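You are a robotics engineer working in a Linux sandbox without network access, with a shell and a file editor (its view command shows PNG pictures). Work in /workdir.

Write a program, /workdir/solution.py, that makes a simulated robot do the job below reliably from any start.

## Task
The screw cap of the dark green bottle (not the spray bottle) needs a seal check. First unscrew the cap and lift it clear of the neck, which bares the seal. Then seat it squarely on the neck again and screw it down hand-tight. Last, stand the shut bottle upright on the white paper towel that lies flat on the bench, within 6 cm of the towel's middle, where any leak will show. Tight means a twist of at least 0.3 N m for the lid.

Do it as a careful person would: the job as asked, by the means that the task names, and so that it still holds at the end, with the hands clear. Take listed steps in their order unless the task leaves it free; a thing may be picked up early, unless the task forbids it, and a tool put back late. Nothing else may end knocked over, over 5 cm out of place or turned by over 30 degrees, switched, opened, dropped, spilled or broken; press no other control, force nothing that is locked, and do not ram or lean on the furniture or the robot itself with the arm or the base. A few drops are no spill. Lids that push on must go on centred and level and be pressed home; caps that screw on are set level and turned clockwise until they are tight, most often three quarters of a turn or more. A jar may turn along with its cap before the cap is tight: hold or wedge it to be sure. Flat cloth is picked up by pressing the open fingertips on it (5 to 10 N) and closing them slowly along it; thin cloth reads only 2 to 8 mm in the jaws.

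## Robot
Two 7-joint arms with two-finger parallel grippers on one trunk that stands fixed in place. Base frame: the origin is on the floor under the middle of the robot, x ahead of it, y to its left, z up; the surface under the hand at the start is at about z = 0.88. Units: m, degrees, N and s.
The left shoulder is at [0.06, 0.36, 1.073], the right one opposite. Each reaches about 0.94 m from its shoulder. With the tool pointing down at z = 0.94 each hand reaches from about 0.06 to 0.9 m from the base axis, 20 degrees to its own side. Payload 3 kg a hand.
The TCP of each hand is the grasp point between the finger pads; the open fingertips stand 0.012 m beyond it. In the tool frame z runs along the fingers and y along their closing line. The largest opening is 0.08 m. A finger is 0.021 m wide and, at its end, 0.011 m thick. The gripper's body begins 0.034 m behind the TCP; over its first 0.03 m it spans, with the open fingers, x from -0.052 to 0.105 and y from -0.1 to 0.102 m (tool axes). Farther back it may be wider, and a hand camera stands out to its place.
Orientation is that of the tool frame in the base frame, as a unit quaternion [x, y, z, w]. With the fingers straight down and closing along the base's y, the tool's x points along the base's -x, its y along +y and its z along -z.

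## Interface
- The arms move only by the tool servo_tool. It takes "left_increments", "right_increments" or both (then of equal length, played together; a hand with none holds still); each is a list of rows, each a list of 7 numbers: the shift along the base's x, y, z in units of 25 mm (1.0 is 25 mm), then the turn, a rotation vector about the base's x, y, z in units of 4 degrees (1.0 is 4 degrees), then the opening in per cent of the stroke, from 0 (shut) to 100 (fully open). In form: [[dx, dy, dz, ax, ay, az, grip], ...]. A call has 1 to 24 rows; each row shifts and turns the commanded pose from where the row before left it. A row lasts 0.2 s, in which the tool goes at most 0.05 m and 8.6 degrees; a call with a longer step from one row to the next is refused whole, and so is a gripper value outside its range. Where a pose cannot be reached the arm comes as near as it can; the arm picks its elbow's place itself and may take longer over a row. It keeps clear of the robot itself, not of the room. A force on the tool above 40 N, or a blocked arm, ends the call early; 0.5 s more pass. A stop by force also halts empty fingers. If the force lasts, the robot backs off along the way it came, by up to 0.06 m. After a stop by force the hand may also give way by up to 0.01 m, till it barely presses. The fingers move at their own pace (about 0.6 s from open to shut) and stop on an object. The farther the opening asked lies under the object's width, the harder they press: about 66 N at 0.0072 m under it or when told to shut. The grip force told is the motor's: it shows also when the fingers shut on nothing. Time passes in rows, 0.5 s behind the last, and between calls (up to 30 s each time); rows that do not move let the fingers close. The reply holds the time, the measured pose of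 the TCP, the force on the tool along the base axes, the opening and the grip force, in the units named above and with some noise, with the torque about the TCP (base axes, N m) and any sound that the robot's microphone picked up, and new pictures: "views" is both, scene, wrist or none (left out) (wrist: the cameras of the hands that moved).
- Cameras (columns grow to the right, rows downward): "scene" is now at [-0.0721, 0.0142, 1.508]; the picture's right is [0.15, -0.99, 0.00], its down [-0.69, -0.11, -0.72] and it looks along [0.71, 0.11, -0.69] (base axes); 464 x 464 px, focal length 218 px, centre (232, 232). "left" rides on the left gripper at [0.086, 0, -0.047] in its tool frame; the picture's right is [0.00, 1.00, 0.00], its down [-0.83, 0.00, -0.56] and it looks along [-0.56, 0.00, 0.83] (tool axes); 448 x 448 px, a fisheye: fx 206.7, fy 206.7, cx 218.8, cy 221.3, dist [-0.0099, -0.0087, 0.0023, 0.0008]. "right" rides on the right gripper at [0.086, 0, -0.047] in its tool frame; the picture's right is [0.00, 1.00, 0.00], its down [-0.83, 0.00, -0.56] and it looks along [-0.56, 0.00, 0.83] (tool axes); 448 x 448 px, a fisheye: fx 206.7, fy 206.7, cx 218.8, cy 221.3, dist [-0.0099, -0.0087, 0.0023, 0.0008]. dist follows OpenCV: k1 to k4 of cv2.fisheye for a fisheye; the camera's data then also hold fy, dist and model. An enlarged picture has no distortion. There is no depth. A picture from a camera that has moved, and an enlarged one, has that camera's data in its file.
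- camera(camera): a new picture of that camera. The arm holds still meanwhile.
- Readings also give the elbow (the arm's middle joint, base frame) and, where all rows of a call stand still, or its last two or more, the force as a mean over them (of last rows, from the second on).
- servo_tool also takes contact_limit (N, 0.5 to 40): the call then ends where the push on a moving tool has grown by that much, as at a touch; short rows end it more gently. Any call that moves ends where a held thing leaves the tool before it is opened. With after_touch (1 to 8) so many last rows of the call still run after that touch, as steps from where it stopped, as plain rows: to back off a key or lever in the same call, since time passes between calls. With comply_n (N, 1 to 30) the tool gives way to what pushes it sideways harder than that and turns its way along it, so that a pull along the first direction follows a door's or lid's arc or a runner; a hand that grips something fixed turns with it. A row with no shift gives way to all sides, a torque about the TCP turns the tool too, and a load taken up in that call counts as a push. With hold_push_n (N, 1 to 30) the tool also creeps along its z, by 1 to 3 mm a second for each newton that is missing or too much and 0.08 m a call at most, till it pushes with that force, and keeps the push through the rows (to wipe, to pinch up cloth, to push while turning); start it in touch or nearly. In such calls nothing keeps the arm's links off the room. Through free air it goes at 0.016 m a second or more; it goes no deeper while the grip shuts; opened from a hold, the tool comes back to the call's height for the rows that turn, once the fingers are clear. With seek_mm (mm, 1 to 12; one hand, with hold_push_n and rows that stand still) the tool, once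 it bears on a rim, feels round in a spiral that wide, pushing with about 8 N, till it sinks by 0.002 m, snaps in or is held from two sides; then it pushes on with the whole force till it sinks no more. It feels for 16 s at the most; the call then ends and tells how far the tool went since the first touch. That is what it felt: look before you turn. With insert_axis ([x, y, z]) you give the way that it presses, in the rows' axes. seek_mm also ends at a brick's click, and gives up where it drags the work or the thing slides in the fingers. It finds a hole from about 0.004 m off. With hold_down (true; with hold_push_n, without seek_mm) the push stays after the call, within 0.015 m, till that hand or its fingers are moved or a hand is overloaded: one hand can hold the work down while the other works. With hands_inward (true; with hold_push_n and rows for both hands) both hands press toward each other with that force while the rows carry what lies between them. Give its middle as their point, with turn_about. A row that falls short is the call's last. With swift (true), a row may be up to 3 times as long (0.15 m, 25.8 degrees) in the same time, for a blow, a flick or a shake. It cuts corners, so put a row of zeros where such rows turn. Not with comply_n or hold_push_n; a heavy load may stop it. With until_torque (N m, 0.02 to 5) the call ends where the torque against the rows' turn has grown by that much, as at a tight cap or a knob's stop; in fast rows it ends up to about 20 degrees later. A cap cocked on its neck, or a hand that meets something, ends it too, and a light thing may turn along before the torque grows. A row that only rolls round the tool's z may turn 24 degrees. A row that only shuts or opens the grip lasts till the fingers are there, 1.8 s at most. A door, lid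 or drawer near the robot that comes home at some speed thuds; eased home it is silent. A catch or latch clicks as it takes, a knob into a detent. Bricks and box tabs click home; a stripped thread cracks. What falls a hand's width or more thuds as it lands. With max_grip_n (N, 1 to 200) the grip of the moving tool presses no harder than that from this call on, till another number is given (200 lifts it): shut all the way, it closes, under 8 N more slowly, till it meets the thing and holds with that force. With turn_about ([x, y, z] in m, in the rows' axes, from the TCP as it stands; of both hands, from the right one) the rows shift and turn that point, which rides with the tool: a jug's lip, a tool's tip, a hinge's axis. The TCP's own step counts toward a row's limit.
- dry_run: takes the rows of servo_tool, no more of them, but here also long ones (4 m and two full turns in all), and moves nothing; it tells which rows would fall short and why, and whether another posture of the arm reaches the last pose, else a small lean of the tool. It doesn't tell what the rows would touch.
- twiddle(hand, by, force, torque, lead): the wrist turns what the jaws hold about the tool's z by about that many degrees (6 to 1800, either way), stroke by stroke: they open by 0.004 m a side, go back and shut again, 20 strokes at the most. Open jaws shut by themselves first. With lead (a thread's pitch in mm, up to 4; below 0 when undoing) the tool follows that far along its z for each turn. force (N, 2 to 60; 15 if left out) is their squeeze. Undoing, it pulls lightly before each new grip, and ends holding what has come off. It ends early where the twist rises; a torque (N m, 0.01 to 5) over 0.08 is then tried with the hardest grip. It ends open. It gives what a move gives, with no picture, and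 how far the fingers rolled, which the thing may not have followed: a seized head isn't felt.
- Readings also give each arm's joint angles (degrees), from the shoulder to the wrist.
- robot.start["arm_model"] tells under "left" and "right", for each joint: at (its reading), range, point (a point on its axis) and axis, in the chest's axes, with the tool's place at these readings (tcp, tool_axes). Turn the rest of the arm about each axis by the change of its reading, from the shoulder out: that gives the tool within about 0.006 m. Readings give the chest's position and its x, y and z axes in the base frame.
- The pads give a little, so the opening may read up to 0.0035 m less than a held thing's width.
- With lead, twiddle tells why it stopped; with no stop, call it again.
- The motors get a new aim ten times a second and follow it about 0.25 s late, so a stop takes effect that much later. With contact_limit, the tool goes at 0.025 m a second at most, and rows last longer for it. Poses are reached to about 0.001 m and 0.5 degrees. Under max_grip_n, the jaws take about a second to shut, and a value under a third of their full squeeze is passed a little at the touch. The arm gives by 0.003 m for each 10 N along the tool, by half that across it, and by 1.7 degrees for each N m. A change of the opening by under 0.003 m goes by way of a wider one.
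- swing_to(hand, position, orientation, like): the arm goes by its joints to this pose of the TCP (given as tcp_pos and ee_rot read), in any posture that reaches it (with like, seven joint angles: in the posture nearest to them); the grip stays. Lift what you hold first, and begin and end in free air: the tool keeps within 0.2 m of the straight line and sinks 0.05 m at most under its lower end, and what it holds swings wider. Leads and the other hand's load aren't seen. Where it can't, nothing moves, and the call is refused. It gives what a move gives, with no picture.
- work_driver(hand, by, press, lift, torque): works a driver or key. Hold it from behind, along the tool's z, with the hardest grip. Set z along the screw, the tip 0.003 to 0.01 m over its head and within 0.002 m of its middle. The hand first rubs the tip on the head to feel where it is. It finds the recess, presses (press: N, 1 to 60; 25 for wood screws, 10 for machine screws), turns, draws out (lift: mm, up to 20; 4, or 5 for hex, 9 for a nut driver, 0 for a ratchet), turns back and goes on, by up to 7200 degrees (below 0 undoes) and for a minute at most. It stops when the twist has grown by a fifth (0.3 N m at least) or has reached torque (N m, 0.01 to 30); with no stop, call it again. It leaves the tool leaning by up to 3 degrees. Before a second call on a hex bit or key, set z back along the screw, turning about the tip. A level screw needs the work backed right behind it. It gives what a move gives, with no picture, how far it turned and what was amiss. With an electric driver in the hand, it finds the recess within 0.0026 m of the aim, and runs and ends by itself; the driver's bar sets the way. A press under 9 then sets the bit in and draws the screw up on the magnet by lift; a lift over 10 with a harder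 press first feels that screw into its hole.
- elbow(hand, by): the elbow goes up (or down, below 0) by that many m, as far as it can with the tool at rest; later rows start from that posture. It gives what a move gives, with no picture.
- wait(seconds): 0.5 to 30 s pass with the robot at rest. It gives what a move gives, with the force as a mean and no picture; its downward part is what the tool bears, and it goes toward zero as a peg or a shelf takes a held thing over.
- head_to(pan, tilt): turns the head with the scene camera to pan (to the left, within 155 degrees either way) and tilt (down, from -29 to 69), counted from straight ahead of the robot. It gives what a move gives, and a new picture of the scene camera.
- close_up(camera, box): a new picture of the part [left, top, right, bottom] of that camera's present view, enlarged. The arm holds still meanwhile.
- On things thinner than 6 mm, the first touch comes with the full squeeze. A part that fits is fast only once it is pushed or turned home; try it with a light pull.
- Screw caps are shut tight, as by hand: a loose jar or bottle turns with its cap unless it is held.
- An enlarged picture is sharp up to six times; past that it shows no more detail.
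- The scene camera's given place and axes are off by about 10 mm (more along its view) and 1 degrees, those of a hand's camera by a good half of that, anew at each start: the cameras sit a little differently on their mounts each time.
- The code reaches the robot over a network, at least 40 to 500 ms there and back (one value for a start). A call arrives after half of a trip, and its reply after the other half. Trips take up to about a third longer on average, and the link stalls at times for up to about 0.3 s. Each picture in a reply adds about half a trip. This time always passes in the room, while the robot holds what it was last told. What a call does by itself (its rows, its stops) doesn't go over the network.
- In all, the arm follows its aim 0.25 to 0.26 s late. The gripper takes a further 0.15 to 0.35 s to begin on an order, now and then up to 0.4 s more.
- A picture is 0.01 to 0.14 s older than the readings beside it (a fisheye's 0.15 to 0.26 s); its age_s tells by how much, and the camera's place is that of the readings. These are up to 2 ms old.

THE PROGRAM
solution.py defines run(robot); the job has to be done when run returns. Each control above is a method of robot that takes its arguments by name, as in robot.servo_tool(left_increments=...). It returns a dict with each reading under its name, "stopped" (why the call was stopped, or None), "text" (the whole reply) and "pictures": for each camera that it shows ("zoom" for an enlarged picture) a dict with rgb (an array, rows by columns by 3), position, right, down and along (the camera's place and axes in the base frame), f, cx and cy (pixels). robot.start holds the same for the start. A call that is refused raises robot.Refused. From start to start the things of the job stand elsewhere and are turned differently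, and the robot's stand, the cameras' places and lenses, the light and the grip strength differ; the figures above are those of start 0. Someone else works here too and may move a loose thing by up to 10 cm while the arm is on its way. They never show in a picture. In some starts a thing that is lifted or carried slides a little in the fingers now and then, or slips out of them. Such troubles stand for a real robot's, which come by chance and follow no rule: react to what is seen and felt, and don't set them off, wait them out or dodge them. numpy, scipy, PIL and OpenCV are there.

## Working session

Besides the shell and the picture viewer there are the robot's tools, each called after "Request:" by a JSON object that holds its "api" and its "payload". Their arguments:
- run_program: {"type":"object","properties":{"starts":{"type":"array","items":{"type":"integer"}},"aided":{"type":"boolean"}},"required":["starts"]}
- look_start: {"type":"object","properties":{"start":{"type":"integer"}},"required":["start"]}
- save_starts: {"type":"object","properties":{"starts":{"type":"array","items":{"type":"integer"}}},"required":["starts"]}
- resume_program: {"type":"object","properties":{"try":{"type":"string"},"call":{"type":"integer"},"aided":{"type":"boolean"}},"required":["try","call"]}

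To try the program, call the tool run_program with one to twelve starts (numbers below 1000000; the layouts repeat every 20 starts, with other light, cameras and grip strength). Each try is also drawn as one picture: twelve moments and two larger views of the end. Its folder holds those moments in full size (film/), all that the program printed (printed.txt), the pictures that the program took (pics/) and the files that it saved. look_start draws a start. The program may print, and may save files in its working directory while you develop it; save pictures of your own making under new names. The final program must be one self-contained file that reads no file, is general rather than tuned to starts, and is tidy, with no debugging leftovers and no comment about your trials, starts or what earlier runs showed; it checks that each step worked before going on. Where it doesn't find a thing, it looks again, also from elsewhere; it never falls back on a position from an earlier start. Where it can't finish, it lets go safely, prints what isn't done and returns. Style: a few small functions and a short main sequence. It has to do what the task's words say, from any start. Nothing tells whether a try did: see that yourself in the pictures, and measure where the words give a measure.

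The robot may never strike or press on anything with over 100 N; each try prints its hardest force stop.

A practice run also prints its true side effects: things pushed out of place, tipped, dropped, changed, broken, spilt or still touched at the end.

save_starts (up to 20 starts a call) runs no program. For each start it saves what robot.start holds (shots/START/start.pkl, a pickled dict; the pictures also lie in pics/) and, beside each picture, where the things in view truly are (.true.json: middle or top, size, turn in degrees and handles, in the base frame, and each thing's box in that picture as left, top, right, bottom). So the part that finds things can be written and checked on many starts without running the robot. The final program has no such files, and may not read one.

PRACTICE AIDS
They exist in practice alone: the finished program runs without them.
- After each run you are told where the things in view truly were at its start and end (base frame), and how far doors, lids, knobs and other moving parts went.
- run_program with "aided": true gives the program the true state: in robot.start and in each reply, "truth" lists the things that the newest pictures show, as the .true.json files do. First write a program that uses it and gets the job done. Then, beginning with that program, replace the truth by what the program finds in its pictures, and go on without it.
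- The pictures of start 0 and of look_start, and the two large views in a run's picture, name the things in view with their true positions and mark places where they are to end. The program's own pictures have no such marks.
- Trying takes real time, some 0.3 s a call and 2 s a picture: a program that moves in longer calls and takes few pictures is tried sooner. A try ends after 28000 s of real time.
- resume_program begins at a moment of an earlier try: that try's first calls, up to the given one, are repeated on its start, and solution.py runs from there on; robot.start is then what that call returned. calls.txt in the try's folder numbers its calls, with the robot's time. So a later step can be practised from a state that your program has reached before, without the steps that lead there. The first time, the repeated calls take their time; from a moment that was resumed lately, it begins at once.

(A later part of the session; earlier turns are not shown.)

Request:
{"api": "run_program", "payload": {"starts": [200,201,203,204,207,209,210,211,213,215,216,219]}}

```text
start 200: the program ran to its end; ended at 158 s after 72 calls; force stops 0; side effects: none; picture: runs/019_start200/film.png
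truly, at the start (base frame, m): green cleaner bottle middle [0.469, 0.013, 0.971], turned -45.0 degrees; paper towel middle [0.702, -0.011, 0.886]; lid middle [0.469, 0.013, 1.058], turned -45.0 degrees; hand brush middle [0.6, -0.35, 0.919], turned 88.0 degrees; felt buffing pad middle [0.63, 0.24, 0.902], turned 0.0 degrees; cork sanding block middle [0.64, 0.37, 0.893], turned 75.0 degrees; steel joint pin middle [0.72, 0.451, 0.926], turned 0.0 degrees; mixing cup middle [0.77, 0.32, 0.905], turned 0.0 degrees; steel joint pin middle [0.72, 0.477, 0.926], turned 0.0 degrees; wax tin lid middle [0.74, 0.14, 0.905], turned 0.0 degrees; brass joint pin middle [0.72, 0.503, 0.926], turned 0.0 degrees; tin of cue wax middle [0.74, 0.14, 0.892], turned 0.0 degrees; resin pump middle [0.978, 0.268, 1.043], slid to -0.0 (shut 0.0, open 0.018); kitchen scale tare button middle [0.714, -0.255, 0.899], slid to -0.0 (shut 0.0, open 0.002); wooden mixing stick middle [0.889, 0.415, 0.953], turned -30.0 degrees; drilled pin block middle [0.72, 0.49, 0.894], turned 0.0 degrees
truly, at the end (base frame, m): green cleaner bottle middle [0.703, -0.016, 0.972], turned -21.0 degrees; paper towel middle [0.702, -0.011, 0.885]; lid middle [0.703, -0.016, 1.059], turned 20.0 degrees; wax tin lid middle [0.74, 0.14, 0.905], turned 0.0 degrees; tin of cue wax middle [0.74, 0.14, 0.892], turned 0.0 degrees; hand brush middle [0.6, -0.35, 0.919], turned 88.0 degrees; felt buffing pad middle [0.63, 0.24, 0.902], turned 0.0 degrees; kitchen scale tare button middle [0.714, -0.255, 0.899], slid to -0.0 (shut 0.0, open 0.002); mixing cup middle [0.86, 0.01, 0.905], turned 0.0 degrees; hardener pump middle [0.978, 0.142, 1.043], slid to -0.0 (shut 0.0, open 0.018); kitchen scale middle [0.8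, -0.2, 0.889], turned -90.0 degrees; mixing cup middle [0.93, 0.0, 0.905], turned 0.0 degrees; mixing cup middle [0.77, 0.32, 0.905], turned 0.0 degrees; resin pump middle [0.978, 0.268, 1.043], slid to -0.0 (shut 0.0, open 0.018); cork sanding block middle [0.64, 0.37, 0.893], turned 75.0 degrees; isopropyl alcohol bottle trigger middle [1.052, -0.02, 1.06], turned to -0.0 degrees (shut 0.0, open 20.0)
truly, parts that move: resin pump slides from 0 (shut) to 18 (open) mm: -0 at the start, -0 to -0 on the way, -0 at the end; kitchen scale tare button slides from 0 (shut) to 2 (open) mm: -0 at the start, -0 to -0 on the way, -0 at the end; clamp jaw turns from -25 (shut) to 20 (open) degrees: -0.3 at the start, -0.3 to -0.3 on the way, -0.3 at the end; clamp jaw turns from -23 (shut) to 20 (open) degrees: -0.9 at the start, -0.9 to -0.9 on the way, -0.9 at the end; cross slide slides from 0 (shut) to 8 (open) mm: -0 at the start, -0 to -0 on the way, -0 at the end; three-wing lock knob turns from 0 (shut) to 120 (open) degrees: 0 at the start, 0 to 0 on the way, 0 at the end; carriage thumbscrew turns from 0 (shut) to 120 (open) degrees: 0 at the start, 0 to 0 on the way, 0 at the end; hardener pump slides from 0 (shut) to 18 (open) mm: -0 at the start, -0 to -0 on the way, -0 at the end

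start 201: the program ran to its end; ended at 221 s after 96 calls; force stops 0; side effects: none; picture: runs/019_start201/film.png
truly, at the start (base frame, m): green cleaner bottle middle [0.541, -0.086, 0.971], turned -170.0 degrees; paper towel middle [0.702, -0.011, 0.886]; lid middle [0.541, -0.086, 1.058], turned -170.0 degrees; hand brush middle [0.6, -0.35, 0.919], turned 88.0 degrees; felt buffing pad middle [0.63, 0.24, 0.902], turned 0.0 degrees; cork sanding block middle [0.64, 0.37, 0.893], turned 75.0 degrees; wax tin lid middle [0.74, 0.14, 0.905], turned 0.0 degrees; tin of cue wax middle [0.74, 0.14, 0.892], turned 0.0 degrees; pliers middle [0.737, -0.442, 0.888], turned 70.0 degrees; mixing cup middle [0.77, 0.32, 0.905], turned 0.0 degrees
truly, at the end (base frame, m): green cleaner bottle middle [0.705, -0.011, 0.972], turned -146.0 degrees; paper towel middle [0.702, -0.012, 0.885]; lid middle [0.705, -0.011, 1.059], turned -105.0 degrees; wax tin lid middle [0.74, 0.14, 0.905], turned 0.0 degrees; tin of cue wax middle [0.74, 0.14, 0.892], turned 0.0 degrees; hand brush middle [0.6, -0.35, 0.919], turned 88.0 degrees; felt buffing pad middle [0.63, 0.24, 0.902], turned 0.0 degrees; kitchen scale tare button middle [0.714, -0.255, 0.899], slid to -0.0 (shut 0.0, open 0.002); mixing cup middle [0.86, 0.01, 0.905], turned 0.0 degrees; hardener pump middle [0.978, 0.142, 1.043], slid to -0.0 (shut 0.0, open 0.018); kitchen scale middle [0.8, -0.2, 0.889], turned -90.0 degrees; mixing cup middle [0.77, 0.32, 0.905], turned 0.0 degrees; mixing cup middle [0.93, 0.0, 0.905], turned 0.0 degrees; resin pump middle [0.978, 0.268, 1.043], slid to -0.0 (shut 0.0, open 0.018); cork sanding block middle [0.64, 0.37, 0.893], turned 75.0 degrees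; epoxy hardener bottle middle [1.0, 0.142, 0.946], turned 90.0 degrees
truly, parts that move: clamp jaw turns from -25 (shut) to 20 (open) degrees: -0.3 at the start, -0.3 to -0.3 on the way, -0.3 at the end; clamp jaw turns from -23 (shut) to 20 (open) degrees: -0.9 at the start, -0.9 to -0.9 on the way, -0.9 at the end; three-wing lock knob turns from 0 (shut) to 120 (open) degrees: 0 at the start, 0 to 0 on the way, 0 at the end; cross slide slides from 0 (shut) to 8 (open) mm: -0 at the start, -0 to -0 on the way, -0 at the end; kitchen scale tare button slides from 0 (shut) to 2 (open) mm: -0 at the start, -0 to -0 on the way, -0 at the end; hardener pump slides from 0 (shut) to 18 (open) mm: -0 at the start, -0 to -0 on the way, -0 at the end; isopropyl alcohol bottle trigger turns from 0 (shut) to 20 (open) degrees: -0 at the start, -0 to -0 on the way, -0 at the end; resin pump slides from 0 (shut) to 18 (open) mm: -0 at the start, -0 to -0 on the way, -0 at the end

start 203: the program ran to its end; ended at 162 s after 74 calls; force stops 0; side effects: none; picture: runs/019_start203/film.png
truly, at the start (base frame, m): green cleaner bottle middle [0.549, -0.138, 0.971], turned -44.0 degrees; paper towel middle [0.802, 0.039, 0.886]; lid middle [0.549, -0.138, 1.058], turned -44.0 degrees; hand brush middle [0.7, -0.3, 0.919], turned 88.0 degrees
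truly, at the end (base frame, m): green cleaner bottle middle [0.795, 0.036, 0.972], turned -24.0 degrees; paper towel middle [0.802, 0.038, 0.885]; lid middle [0.794, 0.036, 1.059], turned 17.0 degrees; wax tin lid middle [0.84, 0.19, 0.905], turned 0.0 degrees; tin of cue wax middle [0.84, 0.19, 0.892], turned 0.0 degrees; hand brush middle [0.7, -0.3, 0.919], turned 88.0 degrees; felt buffing pad middle [0.73, 0.29, 0.902], turned 0.0 degrees; mixing cup middle [0.96, 0.06, 0.905], turned 0.0 degrees; kitchen scale tare button middle [0.814, -0.205, 0.899], slid to -0.0 (shut 0.0, open 0.002); hardener pump middle [1.078, 0.192, 1.043], slid to -0.0 (shut 0.0, open 0.018); kitchen scale middle [0.9, -0.15, 0.889], turned -90.0 degrees; mixing cup middle [0.87, 0.37, 0.905], turned 0.0 degrees; mixing cup middle [1.03, 0.05, 0.905], turned 0.0 degrees; resin pump middle [1.078, 0.318, 1.043], slid to -0.0 (shut 0.0, open 0.018); cork sanding block middle [0.74, 0.42, 0.893], turned 75.0 degrees; epoxy hardener bottle middle [1.1, 0.192, 0.946], turned 90.0 degrees
truly, parts that move: clamp jaw turns from -25 (shut) to 20 (open) degrees: -0.3 at the start, -0.3 to -0.3 on the way, -0.3 at the end; kitchen scale tare button slides from 0 (shut) to 2 (open) mm: -0 at the start, -0 to -0 on the way, -0 at the end; hardener pump slides from 0 (shut) to 18 (open) mm: -0 at the start, -0 to -0 on the way, -0 at the end; isopropyl alcohol bottle trigger turns from 0 (shut) to 20 (open) degrees: -0 at the start, -0 to -0 on the way, -0 at the end; resin pump slides from 0 (shut) to 18 (open) mm: -0 at the start, -0 to -0 on the way, -0 at the end

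start 204: the program ran to its end; ended at 214 s after 105 calls; force stops 0; side effects: none; picture: runs/019_start204/film.png
truly, at the start (base frame, m): green cleaner bottle middle [0.411, 0.218, 0.971], turned -134.0 degrees; paper towel middle [0.702, 0.089, 0.886]; lid middle [0.411, 0.218, 1.058], turned -134.0 degrees; hand brush middle [0.6, -0.25, 0.919], turned 88.0 degrees
truly, at the end (base frame, m): green cleaner bottle middle [0.701, 0.09, 0.972], turned -111.0 degrees; paper towel middle [0.702, 0.088, 0.885]; lid middle [0.701, 0.09, 1.059], turned -69.0 degrees; wax tin lid middle [0.74, 0.24, 0.905], turned 0.0 degrees; tin of cue wax middle [0.74, 0.24, 0.892], turned 0.0 degrees; hand brush middle [0.6, -0.25, 0.919], turned 88.0 degrees; felt buffing pad middle [0.63, 0.34, 0.902], turned 0.0 degrees; kitchen scale tare button middle [0.714, -0.155, 0.899], slid to -0.0 (shut 0.0, open 0.002); mixing cup middle [0.86, 0.11, 0.905], turned 0.0 degrees; hardener pump middle [0.978, 0.242, 1.043], slid to -0.0 (shut 0.0, open 0.018); kitchen scale middle [0.8, -0.1, 0.889], turned -90.0 degrees; mixing cup middle [0.77, 0.42, 0.905], turned 0.0 degrees; mixing cup middle [0.93, 0.1, 0.905], turned 0.0 degrees; resin pump middle [0.978, 0.368, 1.043], slid to -0.0 (shut 0.0, open 0.018); cork sanding block middle [0.64, 0.47, 0.893], turned 75.0 degrees; epoxy hardener bottle middle [1.0, 0.242, 0.946], turned 90.0 degrees
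truly, parts that move: isopropyl alcohol bottle trigger turns from 0 (shut) to 20 (open) degrees: -0 at the start, -0 to -0 on the way, -0 at the end; kitchen scale tare button slides from 0 (shut) to 2 (open) mm: -0 at the start, -0 to -0 on the way, -0 at the end; hardener pump slides from 0 (shut) to 18 (open) mm: -0 at the start, -0 to -0 on the way, -0 at the end; resin pump slides from 0 (shut) to 18 (open) mm: -0 at the start, -0 to -0 on the way, -0 at the end

start 207: the program ran to its end; ended at 200 s after 99 calls; force stops 0; side effects: none; picture: runs/019_start207/film.png
truly, at the start (base frame, m): green cleaner bottle middle [0.548, -0.171, 0.971], turned 154.0 degrees; paper towel middle [0.752, 0.039, 0.886]; lid middle [0.548, -0.171, 1.058], turned 153.0 degrees; hand brush middle [0.65, -0.3, 0.919], turned 88.0 degrees
truly, at the end (base frame, m): green cleaner bottle middle [0.756, 0.035, 0.972], turned 176.0 degrees; paper towel middle [0.752, 0.038, 0.885]; lid middle [0.756, 0.035, 1.059], turned -142.0 degrees; wax tin lid middle [0.79, 0.19, 0.905], turned 0.0 degrees; tin of cue wax middle [0.79, 0.19, 0.892], turned 0.0 degrees; hand brush middle [0.65, -0.3, 0.919], turned 88.0 degrees; felt buffing pad middle [0.68, 0.29, 0.902], turned 0.0 degrees; kitchen scale tare button middle [0.764, -0.205, 0.899], slid to -0.0 (shut 0.0, open 0.002); mixing cup middle [0.91, 0.06, 0.905], turned 0.0 degrees; hardener pump middle [1.028, 0.192, 1.043], slid to -0.0 (shut 0.0, open 0.018); kitchen scale middle [0.85, -0.15, 0.889], turned -90.0 degrees; mixing cup middle [0.98, 0.05, 0.905], turned 0.0 degrees; mixing cup middle [0.82, 0.37, 0.905], turned 0.0 degrees; resin pump middle [1.028, 0.318, 1.043], slid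 to -0.0 (shut 0.0, open 0.018); cork sanding block middle [0.69, 0.42, 0.893], turned 75.0 degrees; isopropyl alcohol bottle trigger middle [1.102, 0.03, 1.06], turned to -0.0 degrees (shut 0.0, open 20.0)
truly, parts that move: clamp jaw turns from -25 (shut) to 20 (open) degrees: -0.3 at the start, -0.3 to -0.3 on the way, -0.3 at the end; clamp jaw turns from -23 (shut) to 20 (open) degrees: -0.9 at the start, -0.9 to -0.9 on the way, -0.9 at the end; kitchen scale tare button slides from 0 (shut) to 2 (open) mm: -0 at the start, -0 to -0 on the way, -0 at the end; hardener pump slides from 0 (shut) to 18 (open) mm: -0 at the start, -0 to -0 on the way, -0 at the end; isopropyl alcohol bottle trigger turns from 0 (shut) to 20 (open) degrees: -0 at the start, -0 to -0 on the way, -0 at the end; resin pump slides from 0 (shut) to 18 (open) mm: -0 at the start, -0 to -0 on the way, -0 at the end

start 209: the program ran to its end; ended at 186 s after 94 calls; force stops 0; side effects: none; picture: runs/019_start209/film.png
truly, at the start (base frame, m): green cleaner bottle middle [0.568, -0.128, 0.971], turned 47.0 degrees; paper towel middle [0.752, 0.039, 0.886]; lid middle [0.568, -0.128, 1.058], turned 47.0 degrees; wax tin lid middle [0.79, 0.19, 0.905], turned 0.0 degrees; felt buffing pad middle [0.68, 0.29, 0.902], turned 0.0 degrees; hand brush middle [0.65, -0.3, 0.919], turned 88.0 degrees; tin of cue wax middle [0.79, 0.19, 0.892], turned 0.0 degrees; cork sanding block middle [0.69, 0.42, 0.893], turned 75.0 degrees; mixing cup middle [0.82, 0.37, 0.905], turned 0.0 degrees; hardener pump middle [1.028, 0.192, 1.043], slid to -0.0 (shut 0.0, open 0.018); paper towel roll sheet middle [1.082, 0.23, 1.303]
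truly, at the end (base frame, m): green cleaner bottle middle [0.756, 0.035, 0.972], turned 70.0 degrees; paper towel middle [0.752, 0.038, 0.885]; lid middle [0.756, 0.035, 1.059], turned 112.0 degrees; wax tin lid middle [0.79, 0.19, 0.905], turned 0.0 degrees; tin of cue wax middle [0.79, 0.19, 0.892], turned 0.0 degrees; hand brush middle [0.65, -0.3, 0.919], turned 88.0 degrees; felt buffing pad middle [0.68, 0.29, 0.902], turned 0.0 degrees; kitchen scale tare button middle [0.764, -0.205, 0.899], slid to -0.0 (shut 0.0, open 0.002); mixing cup middle [0.91, 0.06, 0.905], turned 0.0 degrees; hardener pump middle [1.028, 0.192, 1.043], slid to -0.0 (shut 0.0, open 0.018); kitchen scale middle [0.85, -0.15, 0.889], turned -90.0 degrees; mixing cup middle [0.98, 0.05, 0.905], turned 0.0 degrees; mixing cup middle [0.82, 0.37, 0.905], turned 0.0 degrees; resin pump middle [1.028, 0.318, 1.043], slid to -0.0 (shut 0.0, open 0.018); cork sanding block middle [0.69, 0.42, 0.893], turned 75.0 degrees; isopropyl alcohol bottle trigger middle [1.102, 0.03, 1.06], turned to -0.0 degrees (shut 0.0, open 20.0)
truly, parts that move: hardener pump slides from 0 (shut) to 18 (open) mm: -0 at the start, -0 to -0 on the way, -0 at the end; clamp jaw turns from -23 (shut) to 20 (open) degrees: -0.9 at the start, -0.9 to -0.9 on the way, -0.9 at the end; clamp jaw turns from -25 (shut) to 20 (open) degrees: -0.3 at the start, -0.3 to -0.3 on the way, -0.3 at the end; clamp jaw turns from -23 (shut) to 20 (open) degrees: -0.9 at the start, -0.9 to -0.9 on the way, -0.9 at the end; kitchen scale tare button slides from 0 (shut) to 2 (open) mm: -0 at the start, -0 to -0 on the way, -0 at the end; isopropyl alcohol bottle trigger turns from 0 (shut) to 20 (open) degrees: -0 at the start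, -0 to -0 on the way, -0 at the end; resin pump slides from 0 (shut) to 18 (open) mm: -0 at the start, -0 to -0 on the way, -0 at the end

start 210: the program ran to its end; ended at 195 s after 77 calls; force stops 0; side effects: none; picture: runs/019_start210/film.png
truly, at the start (base frame, m): green cleaner bottle middle [0.475, -0.16, 0.971], turned -176.0 degrees; paper towel middle [0.752, 0.089, 0.886]; lid middle [0.475, -0.16, 1.058], turned -176.0 degrees; hand brush middle [0.65, -0.25, 0.919], turned 88.0 degrees; wax tin lid middle [0.79, 0.24, 0.905], turned 0.0 degrees; felt buffing pad middle [0.68, 0.34, 0.902], turned 0.0 degrees; tin of cue wax middle [0.79, 0.24, 0.892], turned 0.0 degrees; mixing cup middle [0.91, 0.11, 0.905], turned 0.0 degrees; hardener pump middle [1.028, 0.242, 1.043], slid to -0.0 (shut 0.0, open 0.018)
truly, at the end (base frame, m): green cleaner bottle middle [0.751, 0.084, 0.972], turned -156.0 degrees; paper towel middle [0.752, 0.088, 0.885]; lid middle [0.751, 0.084, 1.059], turned -114.0 degrees; wax tin lid middle [0.79, 0.24, 0.905], turned 0.0 degrees; tin of cue wax middle [0.79, 0.24, 0.892], turned 0.0 degrees; hand brush middle [0.65, -0.25, 0.919], turned 88.0 degrees; felt buffing pad middle [0.68, 0.34, 0.902], turned 0.0 degrees; kitchen scale tare button middle [0.764, -0.155, 0.899], slid to -0.0 (shut 0.0, open 0.002); mixing cup middle [0.91, 0.11, 0.905], turned 0.0 degrees; hardener pump middle [1.028, 0.242, 1.043], slid to -0.0 (shut 0.0, open 0.018); kitchen scale middle [0.85, -0.1, 0.889], turned -90.0 degrees; mixing cup middle [0.98, 0.1, 0.905], turned 0.0 degrees; mixing cup middle [0.82, 0.42, 0.905], turned 0.0 degrees; resin pump middle [1.028, 0.368, 1.043], slid to -0.0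 (shut 0.0, open 0.018); cork sanding block middle [0.69, 0.47, 0.893], turned 75.0 degrees; isopropyl alcohol bottle trigger middle [1.102, 0.08, 1.06], turned to -0.0 degrees (shut 0.0, open 20.0)
truly, parts that move: hardener pump slides from 0 (shut) to 18 (open) mm: -0 at the start, -0 to -0 on the way, -0 at the end; kitchen scale tare button slides from 0 (shut) to 2 (open) mm: -0 at the start, -0 to -0 on the way, -0 at the end; isopropyl alcohol bottle trigger turns from 0 (shut) to 20 (open) degrees: -0 at the start, -0 to -0 on the way, -0 at the end; resin pump slides from 0 (shut) to 18 (open) mm: -0 at the start, -0 to -0 on the way, -0 at the end

start 211: the program ran to its end; ended at 218 s after 99 calls; force stops 0; side effects: none; picture: runs/019_start211/film.png
truly, at the start (base frame, m): green cleaner bottle middle [0.582, -0.021, 0.971], turned -14.0 degrees; paper towel middle [0.802, -0.011, 0.886]; lid middle [0.582, -0.021, 1.058], turned -14.0 degrees; hand brush middle [0.7, -0.35, 0.919], turned 88.0 degrees
truly, at the end (base frame, m): green cleaner bottle middle [0.806, -0.014, 0.972], turned -1.0 degrees; paper towel middle [0.802, -0.012, 0.885]; lid middle [0.806, -0.014, 1.059], turned 40.0 degrees; wax tin lid middle [0.84, 0.14, 0.905], turned 0.0 degrees; tin of cue wax middle [0.84, 0.14, 0.892], turned 0.0 degrees; hand brush middle [0.7, -0.35, 0.919], turned 88.0 degrees; felt buffing pad middle [0.73, 0.24, 0.902], turned 0.0 degrees; mixing cup middle [0.96, 0.01, 0.905], turned 0.0 degrees; kitchen scale tare button middle [0.814, -0.255, 0.899], slid to -0.0 (shut 0.0, open 0.002); hardener pump middle [1.078, 0.142, 1.043], slid to -0.0 (shut 0.0, open 0.018); kitchen scale middle [0.9,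 -0.2, 0.889], turned -90.0 degrees; mixing cup middle [1.03, 0.0, 0.905], turned 0.0 degrees; mixing cup middle [0.87, 0.32, 0.905], turned 0.0 degrees; resin pump middle [1.078, 0.268, 1.043], slid to -0.0 (shut 0.0, open 0.018); cork sanding block middle [0.74, 0.37, 0.893], turned 75.0 degrees; isopropyl alcohol bottle trigger middle [1.152, -0.02, 1.06], turned to -0.0 degrees (shut 0.0, open 20.0)
truly, parts that move: clamp jaw turns from -25 (shut) to 20 (open) degrees: -0.3 at the start, -0.3 to -0.3 on the way, -0.3 at the end; three-wing lock knob turns from 0 (shut) to 120 (open) degrees: 0 at the start, 0 to 0 on the way, 0 at the end; clamp jaw turns from -23 (shut) to 20 (open) degrees: -0.9 at the start, -0.9 to -0.9 on the way, -0.9 at the end; kitchen scale tare button slides from 0 (shut) to 2 (open) mm: -0 at the start, -0 to -0 on the way, -0 at the end; hardener pump slides from 0 (shut) to 18 (open) mm: -0 at the start, -0 to -0 on the way, -0 at the end; isopropyl alcohol bottle trigger turns from 0 (shut) to 20 (open) degrees: -0 at the start, -0 to -0 on the way, -0 at the end; resin pump slides from 0 (shut) to 18 (open) mm: -0 at the start, -0 to -0 on the way, -0 at the end

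start 213: the program ran to its end; ended at 230 s after 100 calls; force stops 0; side effects: none; picture: runs/019_start213/film.png
truly, at the start (base frame, m): green cleaner bottle middle [0.614, -0.279, 0.971], turned 1.0 degrees; paper towel middle [0.802, -0.011, 0.886]; lid middle [0.614, -0.279, 1.058], turned 0.0 degrees; hand brush middle [0.7, -0.35, 0.919], turned 88.0 degrees; felt buffing pad middle [0.73, 0.24, 0.902], turned 0.0 degrees; wax tin lid middle [0.84, 0.14, 0.905], turned 0.0 degrees
truly, at the end (base frame, m): green cleaner bottle middle [0.805, -0.01, 0.972], turned 22.0 degrees; paper towel middle [0.802, -0.012, 0.885]; lid middle [0.805, -0.01, 1.059], turned 63.0 degrees; wax tin lid middle [0.84, 0.14, 0.905], turned 0.0 degrees; tin of cue wax middle [0.84, 0.14, 0.892], turned 0.0 degrees; hand brush middle [0.7, -0.35, 0.919], turned 88.0 degrees; felt buffing pad middle [0.73, 0.24, 0.902], turned 0.0 degrees; mixing cup middle [0.96, 0.01, 0.905], turned 0.0 degrees; kitchen scale tare button middle [0.814, -0.255, 0.899], slid to -0.0 (shut 0.0, open 0.002); hardener pump middle [1.078, 0.142, 1.043], slid to -0.0 (shut 0.0, open 0.018); kitchen scale middle [0.9, -0.2, 0.889], turned -90.0 degrees; mixing cup middle [0.87, 0.32, 0.905], turned 0.0 degrees; mixing cup middle [1.03, 0.0, 0.905], turned 0.0 degrees; resin pump middle [1.078, 0.268, 1.043], slid to -0.0 (shut 0.0, open 0.018); cork sanding block middle [0.74, 0.37, 0.893], turned 75.0 degrees; epoxy hardener bottle middle [1.1, 0.142, 0.946], turned 90.0 degrees
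truly, parts that move: clamp jaw turns from -23 (shut) to 20 (open) degrees: -0.9 at the start, -0.9 to -0.9 on the way, -0.9 at the end; clamp jaw turns from -25 (shut) to 20 (open) degrees: -0.3 at the start, -0.3 to -0.3 on the way, -0.3 at the end; three-wing lock knob turns from 0 (shut) to 120 (open) degrees: 0 at the start, 0 to 0 on the way, 0 at the end; clamp jaw turns from -23 (shut) to 20 (open) degrees: -0.9 at the start, -0.9 to -0.9 on the way, -0.9 at the end; kitchen scale tare button slides from 0 (shut) to 2 (open) mm: -0 at the start, -0 to -0 on the way, -0 at the end; hardener pump slides from 0 (shut) to 18 (open) mm: -0 at the start, -0 to -0 on the way, -0 at the end; isopropyl alcohol bottle trigger turns from 0 (shut) to 20 (open) degrees: -0 at the start, -0 to -0 on the way, -0 at the end; resin pump slides from 0 (shut) to 18 (open) mm: -0 at the start, -0 to -0 on the way, -0 at the end

start 215: the program ran to its end; ended at 248 s after 99 calls; force stops 0; side effects: none; picture: runs/019_start215/film.png
truly, at the start (base frame, m): green cleaner bottle middle [0.581, -0.026, 0.971], turned -59.0 degrees; paper towel middle [0.752, 0.089, 0.886]; lid middle [0.581, -0.026, 1.058], turned -59.0 degrees; hand brush middle [0.65, -0.25, 0.919], turned 88.0 degrees; felt buffing pad middle [0.68, 0.34, 0.902], turned 0.0 degrees
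truly, at the end (base frame, m): green cleaner bottle middle [0.751, 0.088, 0.972], turned -40.0 degrees; paper towel middle [0.752, 0.088, 0.885]; lid middle [0.751, 0.088, 1.059], turned 0.0 degrees; wax tin lid middle [0.79, 0.24, 0.905], turned 0.0 degrees; tin of cue wax middle [0.79, 0.24, 0.892], turned 0.0 degrees; hand brush middle [0.65, -0.25, 0.919], turned 88.0 degrees; felt buffing pad middle [0.68, 0.34, 0.902], turned 0.0 degrees; kitchen scale tare button middle [0.764, -0.155, 0.899], slid to -0.0 (shut 0.0, open 0.002); mixing cup middle [0.91, 0.11, 0.905], turned 0.0 degrees; hardener pump middle [1.028, 0.242, 1.043], slid to -0.0 (shut 0.0, open 0.018); kitchen scale middle [0.85, -0.1, 0.889], turned -90.0 degrees; mixing cup middle [0.82, 0.42, 0.905], turned 0.0 degrees; mixing cup middle [0.98, 0.1, 0.905], turned 0.0 degrees; resin pump middle [1.028, 0.368, 1.043], slid to -0.0 (shut 0.0, open 0.018); cork sanding block middle [0.69, 0.47, 0.893], turned 75.0 degrees; epoxy hardener bottle middle [1.05, 0.242, 0.946], turned 90.0 degrees
truly, parts that move: kitchen scale tare button slides from 0 (shut) to 2 (open) mm: -0 at the start, -0 to -0 on the way, -0 at the end; hardener pump slides from 0 (shut) to 18 (open) mm: -0 at the start, -0 to -0 on the way, -0 at the end; isopropyl alcohol bottle trigger turns from 0 (shut) to 20 (open) degrees: -0 at the start, -0 to -0 on the way, -0 at the end; resin pump slides from 0 (shut) to 18 (open) mm: -0 at the start, -0 to -0 on the way, -0 at the end

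start 216: the program ran to its end; ended at 164 s after 75 calls; force stops 0; side effects: none; picture: runs/019_start216/film.png
truly, at the start (base frame, m): green cleaner bottle middle [0.485, 0.132, 0.971], turned -90.0 degrees; paper towel middle [0.752, 0.039, 0.886]; lid middle [0.485, 0.132, 1.058], turned -90.0 degrees; hand brush middle [0.65, -0.3, 0.919], turned 88.0 degrees; felt buffing pad middle [0.68, 0.29, 0.902], turned 0.0 degrees; cork sanding block middle [0.69, 0.42, 0.893], turned 75.0 degrees
truly, at the end (base frame, m): green cleaner bottle middle [0.756, 0.032, 0.972], turned -70.0 degrees; paper towel middle [0.752, 0.039, 0.885]; lid middle [0.756, 0.032, 1.059], turned -32.0 degrees; wax tin lid middle [0.79, 0.19, 0.905], turned 0.0 degrees; tin of cue wax middle [0.79, 0.19, 0.892], turned 0.0 degrees; hand brush middle [0.65, -0.3, 0.919], turned 88.0 degrees; felt buffing pad middle [0.68, 0.29, 0.902], turned 0.0 degrees; kitchen scale tare button middle [0.764, -0.205, 0.899], slid to -0.0 (shut 0.0, open 0.002); mixing cup middle [0.91, 0.06, 0.905], turned 0.0 degrees; hardener pump middle [1.028, 0.192, 1.043], slid to -0.0 (shut 0.0, open 0.018); kitchen scale middle [0.85, -0.15, 0.889], turned -90.0 degrees; mixing cup middle [0.98, 0.05, 0.905], turned 0.0 degrees; mixing cup middle [0.82, 0.37, 0.905], turned 0.0 degrees; resin pump middle [1.028, 0.318, 1.043], slid to -0.0 (shut 0.0, open 0.018); cork sanding block middle [0.69, 0.42, 0.893], turned 75.0 degrees; isopropyl alcohol bottle trigger middle [1.102, 0.03, 1.06], turned to -0.0 degrees (shut 0.0, open 20.0)
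truly, parts that move: clamp jaw turns from -25 (shut) to 20 (open) degrees: -0.3 at the start, -0.3 to -0.3 on the way, -0.3 at the end; clamp jaw turns from -23 (shut) to 20 (open) degrees: -0.9 at the start, -0.9 to -0.9 on the way, -0.9 at the end; kitchen scale tare button slides from 0 (shut) to 2 (open) mm: -0 at the start, -0 to -0 on the way, -0 at the end; hardener pump slides from 0 (shut) to 18 (open) mm: -0 at the start, -0 to -0 on the way, -0 at the end; isopropyl alcohol bottle trigger turns from 0 (shut) to 20 (open) degrees: -0 at the start, -0 to -0 on the way, -0 at the end; resin pump slides from 0 (shut) to 18 (open) mm: -0 at the start, -0 to -0 on the way, -0 at the end

start 219: the program ran to its end; ended at 159 s after 74 calls; force stops 0; side effects: none; picture: runs/019_start219/film.png
truly, at the start (base frame, m): green cleaner bottle middle [0.485, -0.016, 0.971], turned -81.0 degrees; paper towel middle [0.802, -0.011, 0.886]; lid middle [0.485, -0.016, 1.058], turned -81.0 degrees; hand brush middle [0.7, -0.35, 0.919], turned 88.0 degrees; felt buffing pad middle [0.73, 0.24, 0.902], turned 0.0 degrees; cork sanding block middle [0.74, 0.37, 0.893], turned 75.0 degrees; wax tin lid middle [0.84, 0.14, 0.905], turned 0.0 degrees
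truly, at the end (base frame, m): green cleaner bottle middle [0.809, -0.015, 0.972], turned -52.0 degrees; paper towel middle [0.802, -0.012, 0.885]; lid middle [0.809, -0.015, 1.059], turned -13.0 degrees; wax tin lid middle [0.84, 0.14, 0.905], turned 0.0 degrees; tin of cue wax middle [0.84, 0.14, 0.892], turned 0.0 degrees; hand brush middle [0.7, -0.35, 0.919], turned 88.0 degrees; felt buffing pad middle [0.73, 0.24, 0.902], turned 0.0 degrees; mixing cup middle [0.96, 0.01, 0.905], turned 0.0 degrees; kitchen scale tare button middle [0.814, -0.255, 0.899], slid to -0.0 (shut 0.0, open 0.002); hardener pump middle [1.078, 0.142, 1.043], slid to -0.0 (shut 0.0, open 0.018); kitchen scale middle [0.9, -0.2, 0.889], turned -90.0 degrees; mixing cup middle [1.03, 0.0, 0.905], turned 0.0 degrees; mixing cup middle [0.87, 0.32, 0.905], turned 0.0 degrees; resin pump middle [1.078, 0.268, 1.043], slid to -0.0 (shut 0.0, open 0.018); cork sanding block middle [0.74, 0.37, 0.893], turned 75.0 degrees; isopropyl alcohol bottle trigger middle [1.152, -0.02, 1.06], turned to -0.0 degrees (shut 0.0, open 20.0)
truly, parts that move: clamp jaw turns from -25 (shut) to 20 (open) degrees: -0.3 at the start, -0.3 to -0.3 on the way, -0.3 at the end; clamp jaw turns from -23 (shut) to 20 (open) degrees: -0.9 at the start, -0.9 to -0.9 on the way, -0.9 at the end; three-wing lock knob turns from 0 (shut) to 120 (open) degrees: 0 at the start, 0 to 0 on the way, 0 at the end; kitchen scale tare button slides from 0 (shut) to 2 (open) mm: -0 at the start, -0 to -0 on the way, -0 at the end; hardener pump slides from 0 (shut) to 18 (open) mm: -0 at the start, -0 to -0 on the way, -0 at the end; isopropyl alcohol bottle trigger turns from 0 (shut) to 20 (open) degrees: -0 at the start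, -0 to -0 on the way, -0 at the end; resin pump slides from 0 (shut) to 18 (open) mm: -0 at the start, -0 to -0 on the way, -0 at the end
```

```bash
cd /workdir && cat runs/019_*/printed.txt | wc -c; cmp solution.py final.py && cmp solution.py runs/019_start219/solution.py && echo "solution.py is the file that was run"
```

```text
0
solution.py is the file that was run
```

View /workdir/runs/019_start219/film.png

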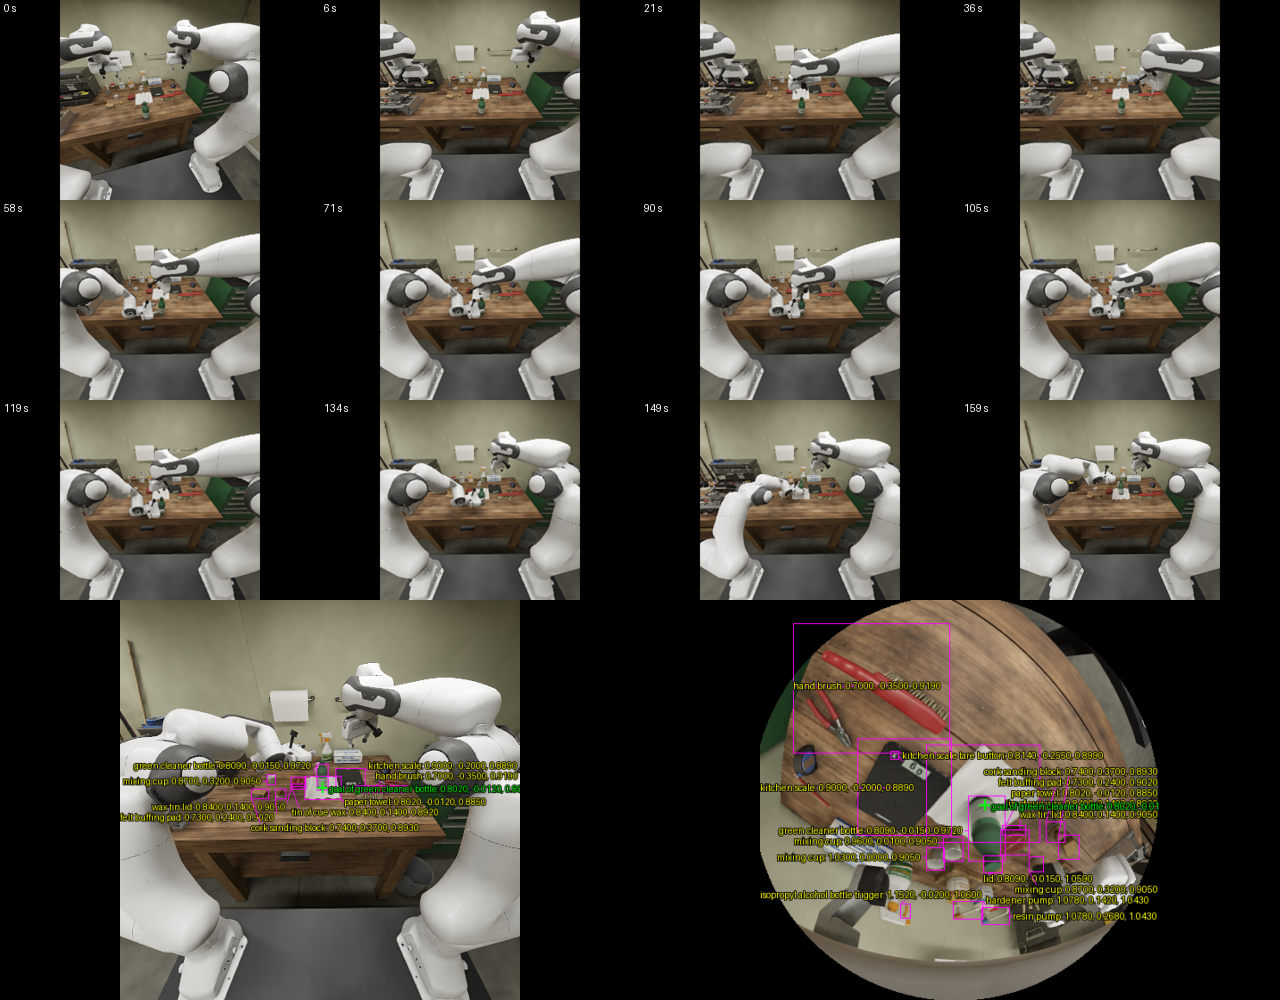

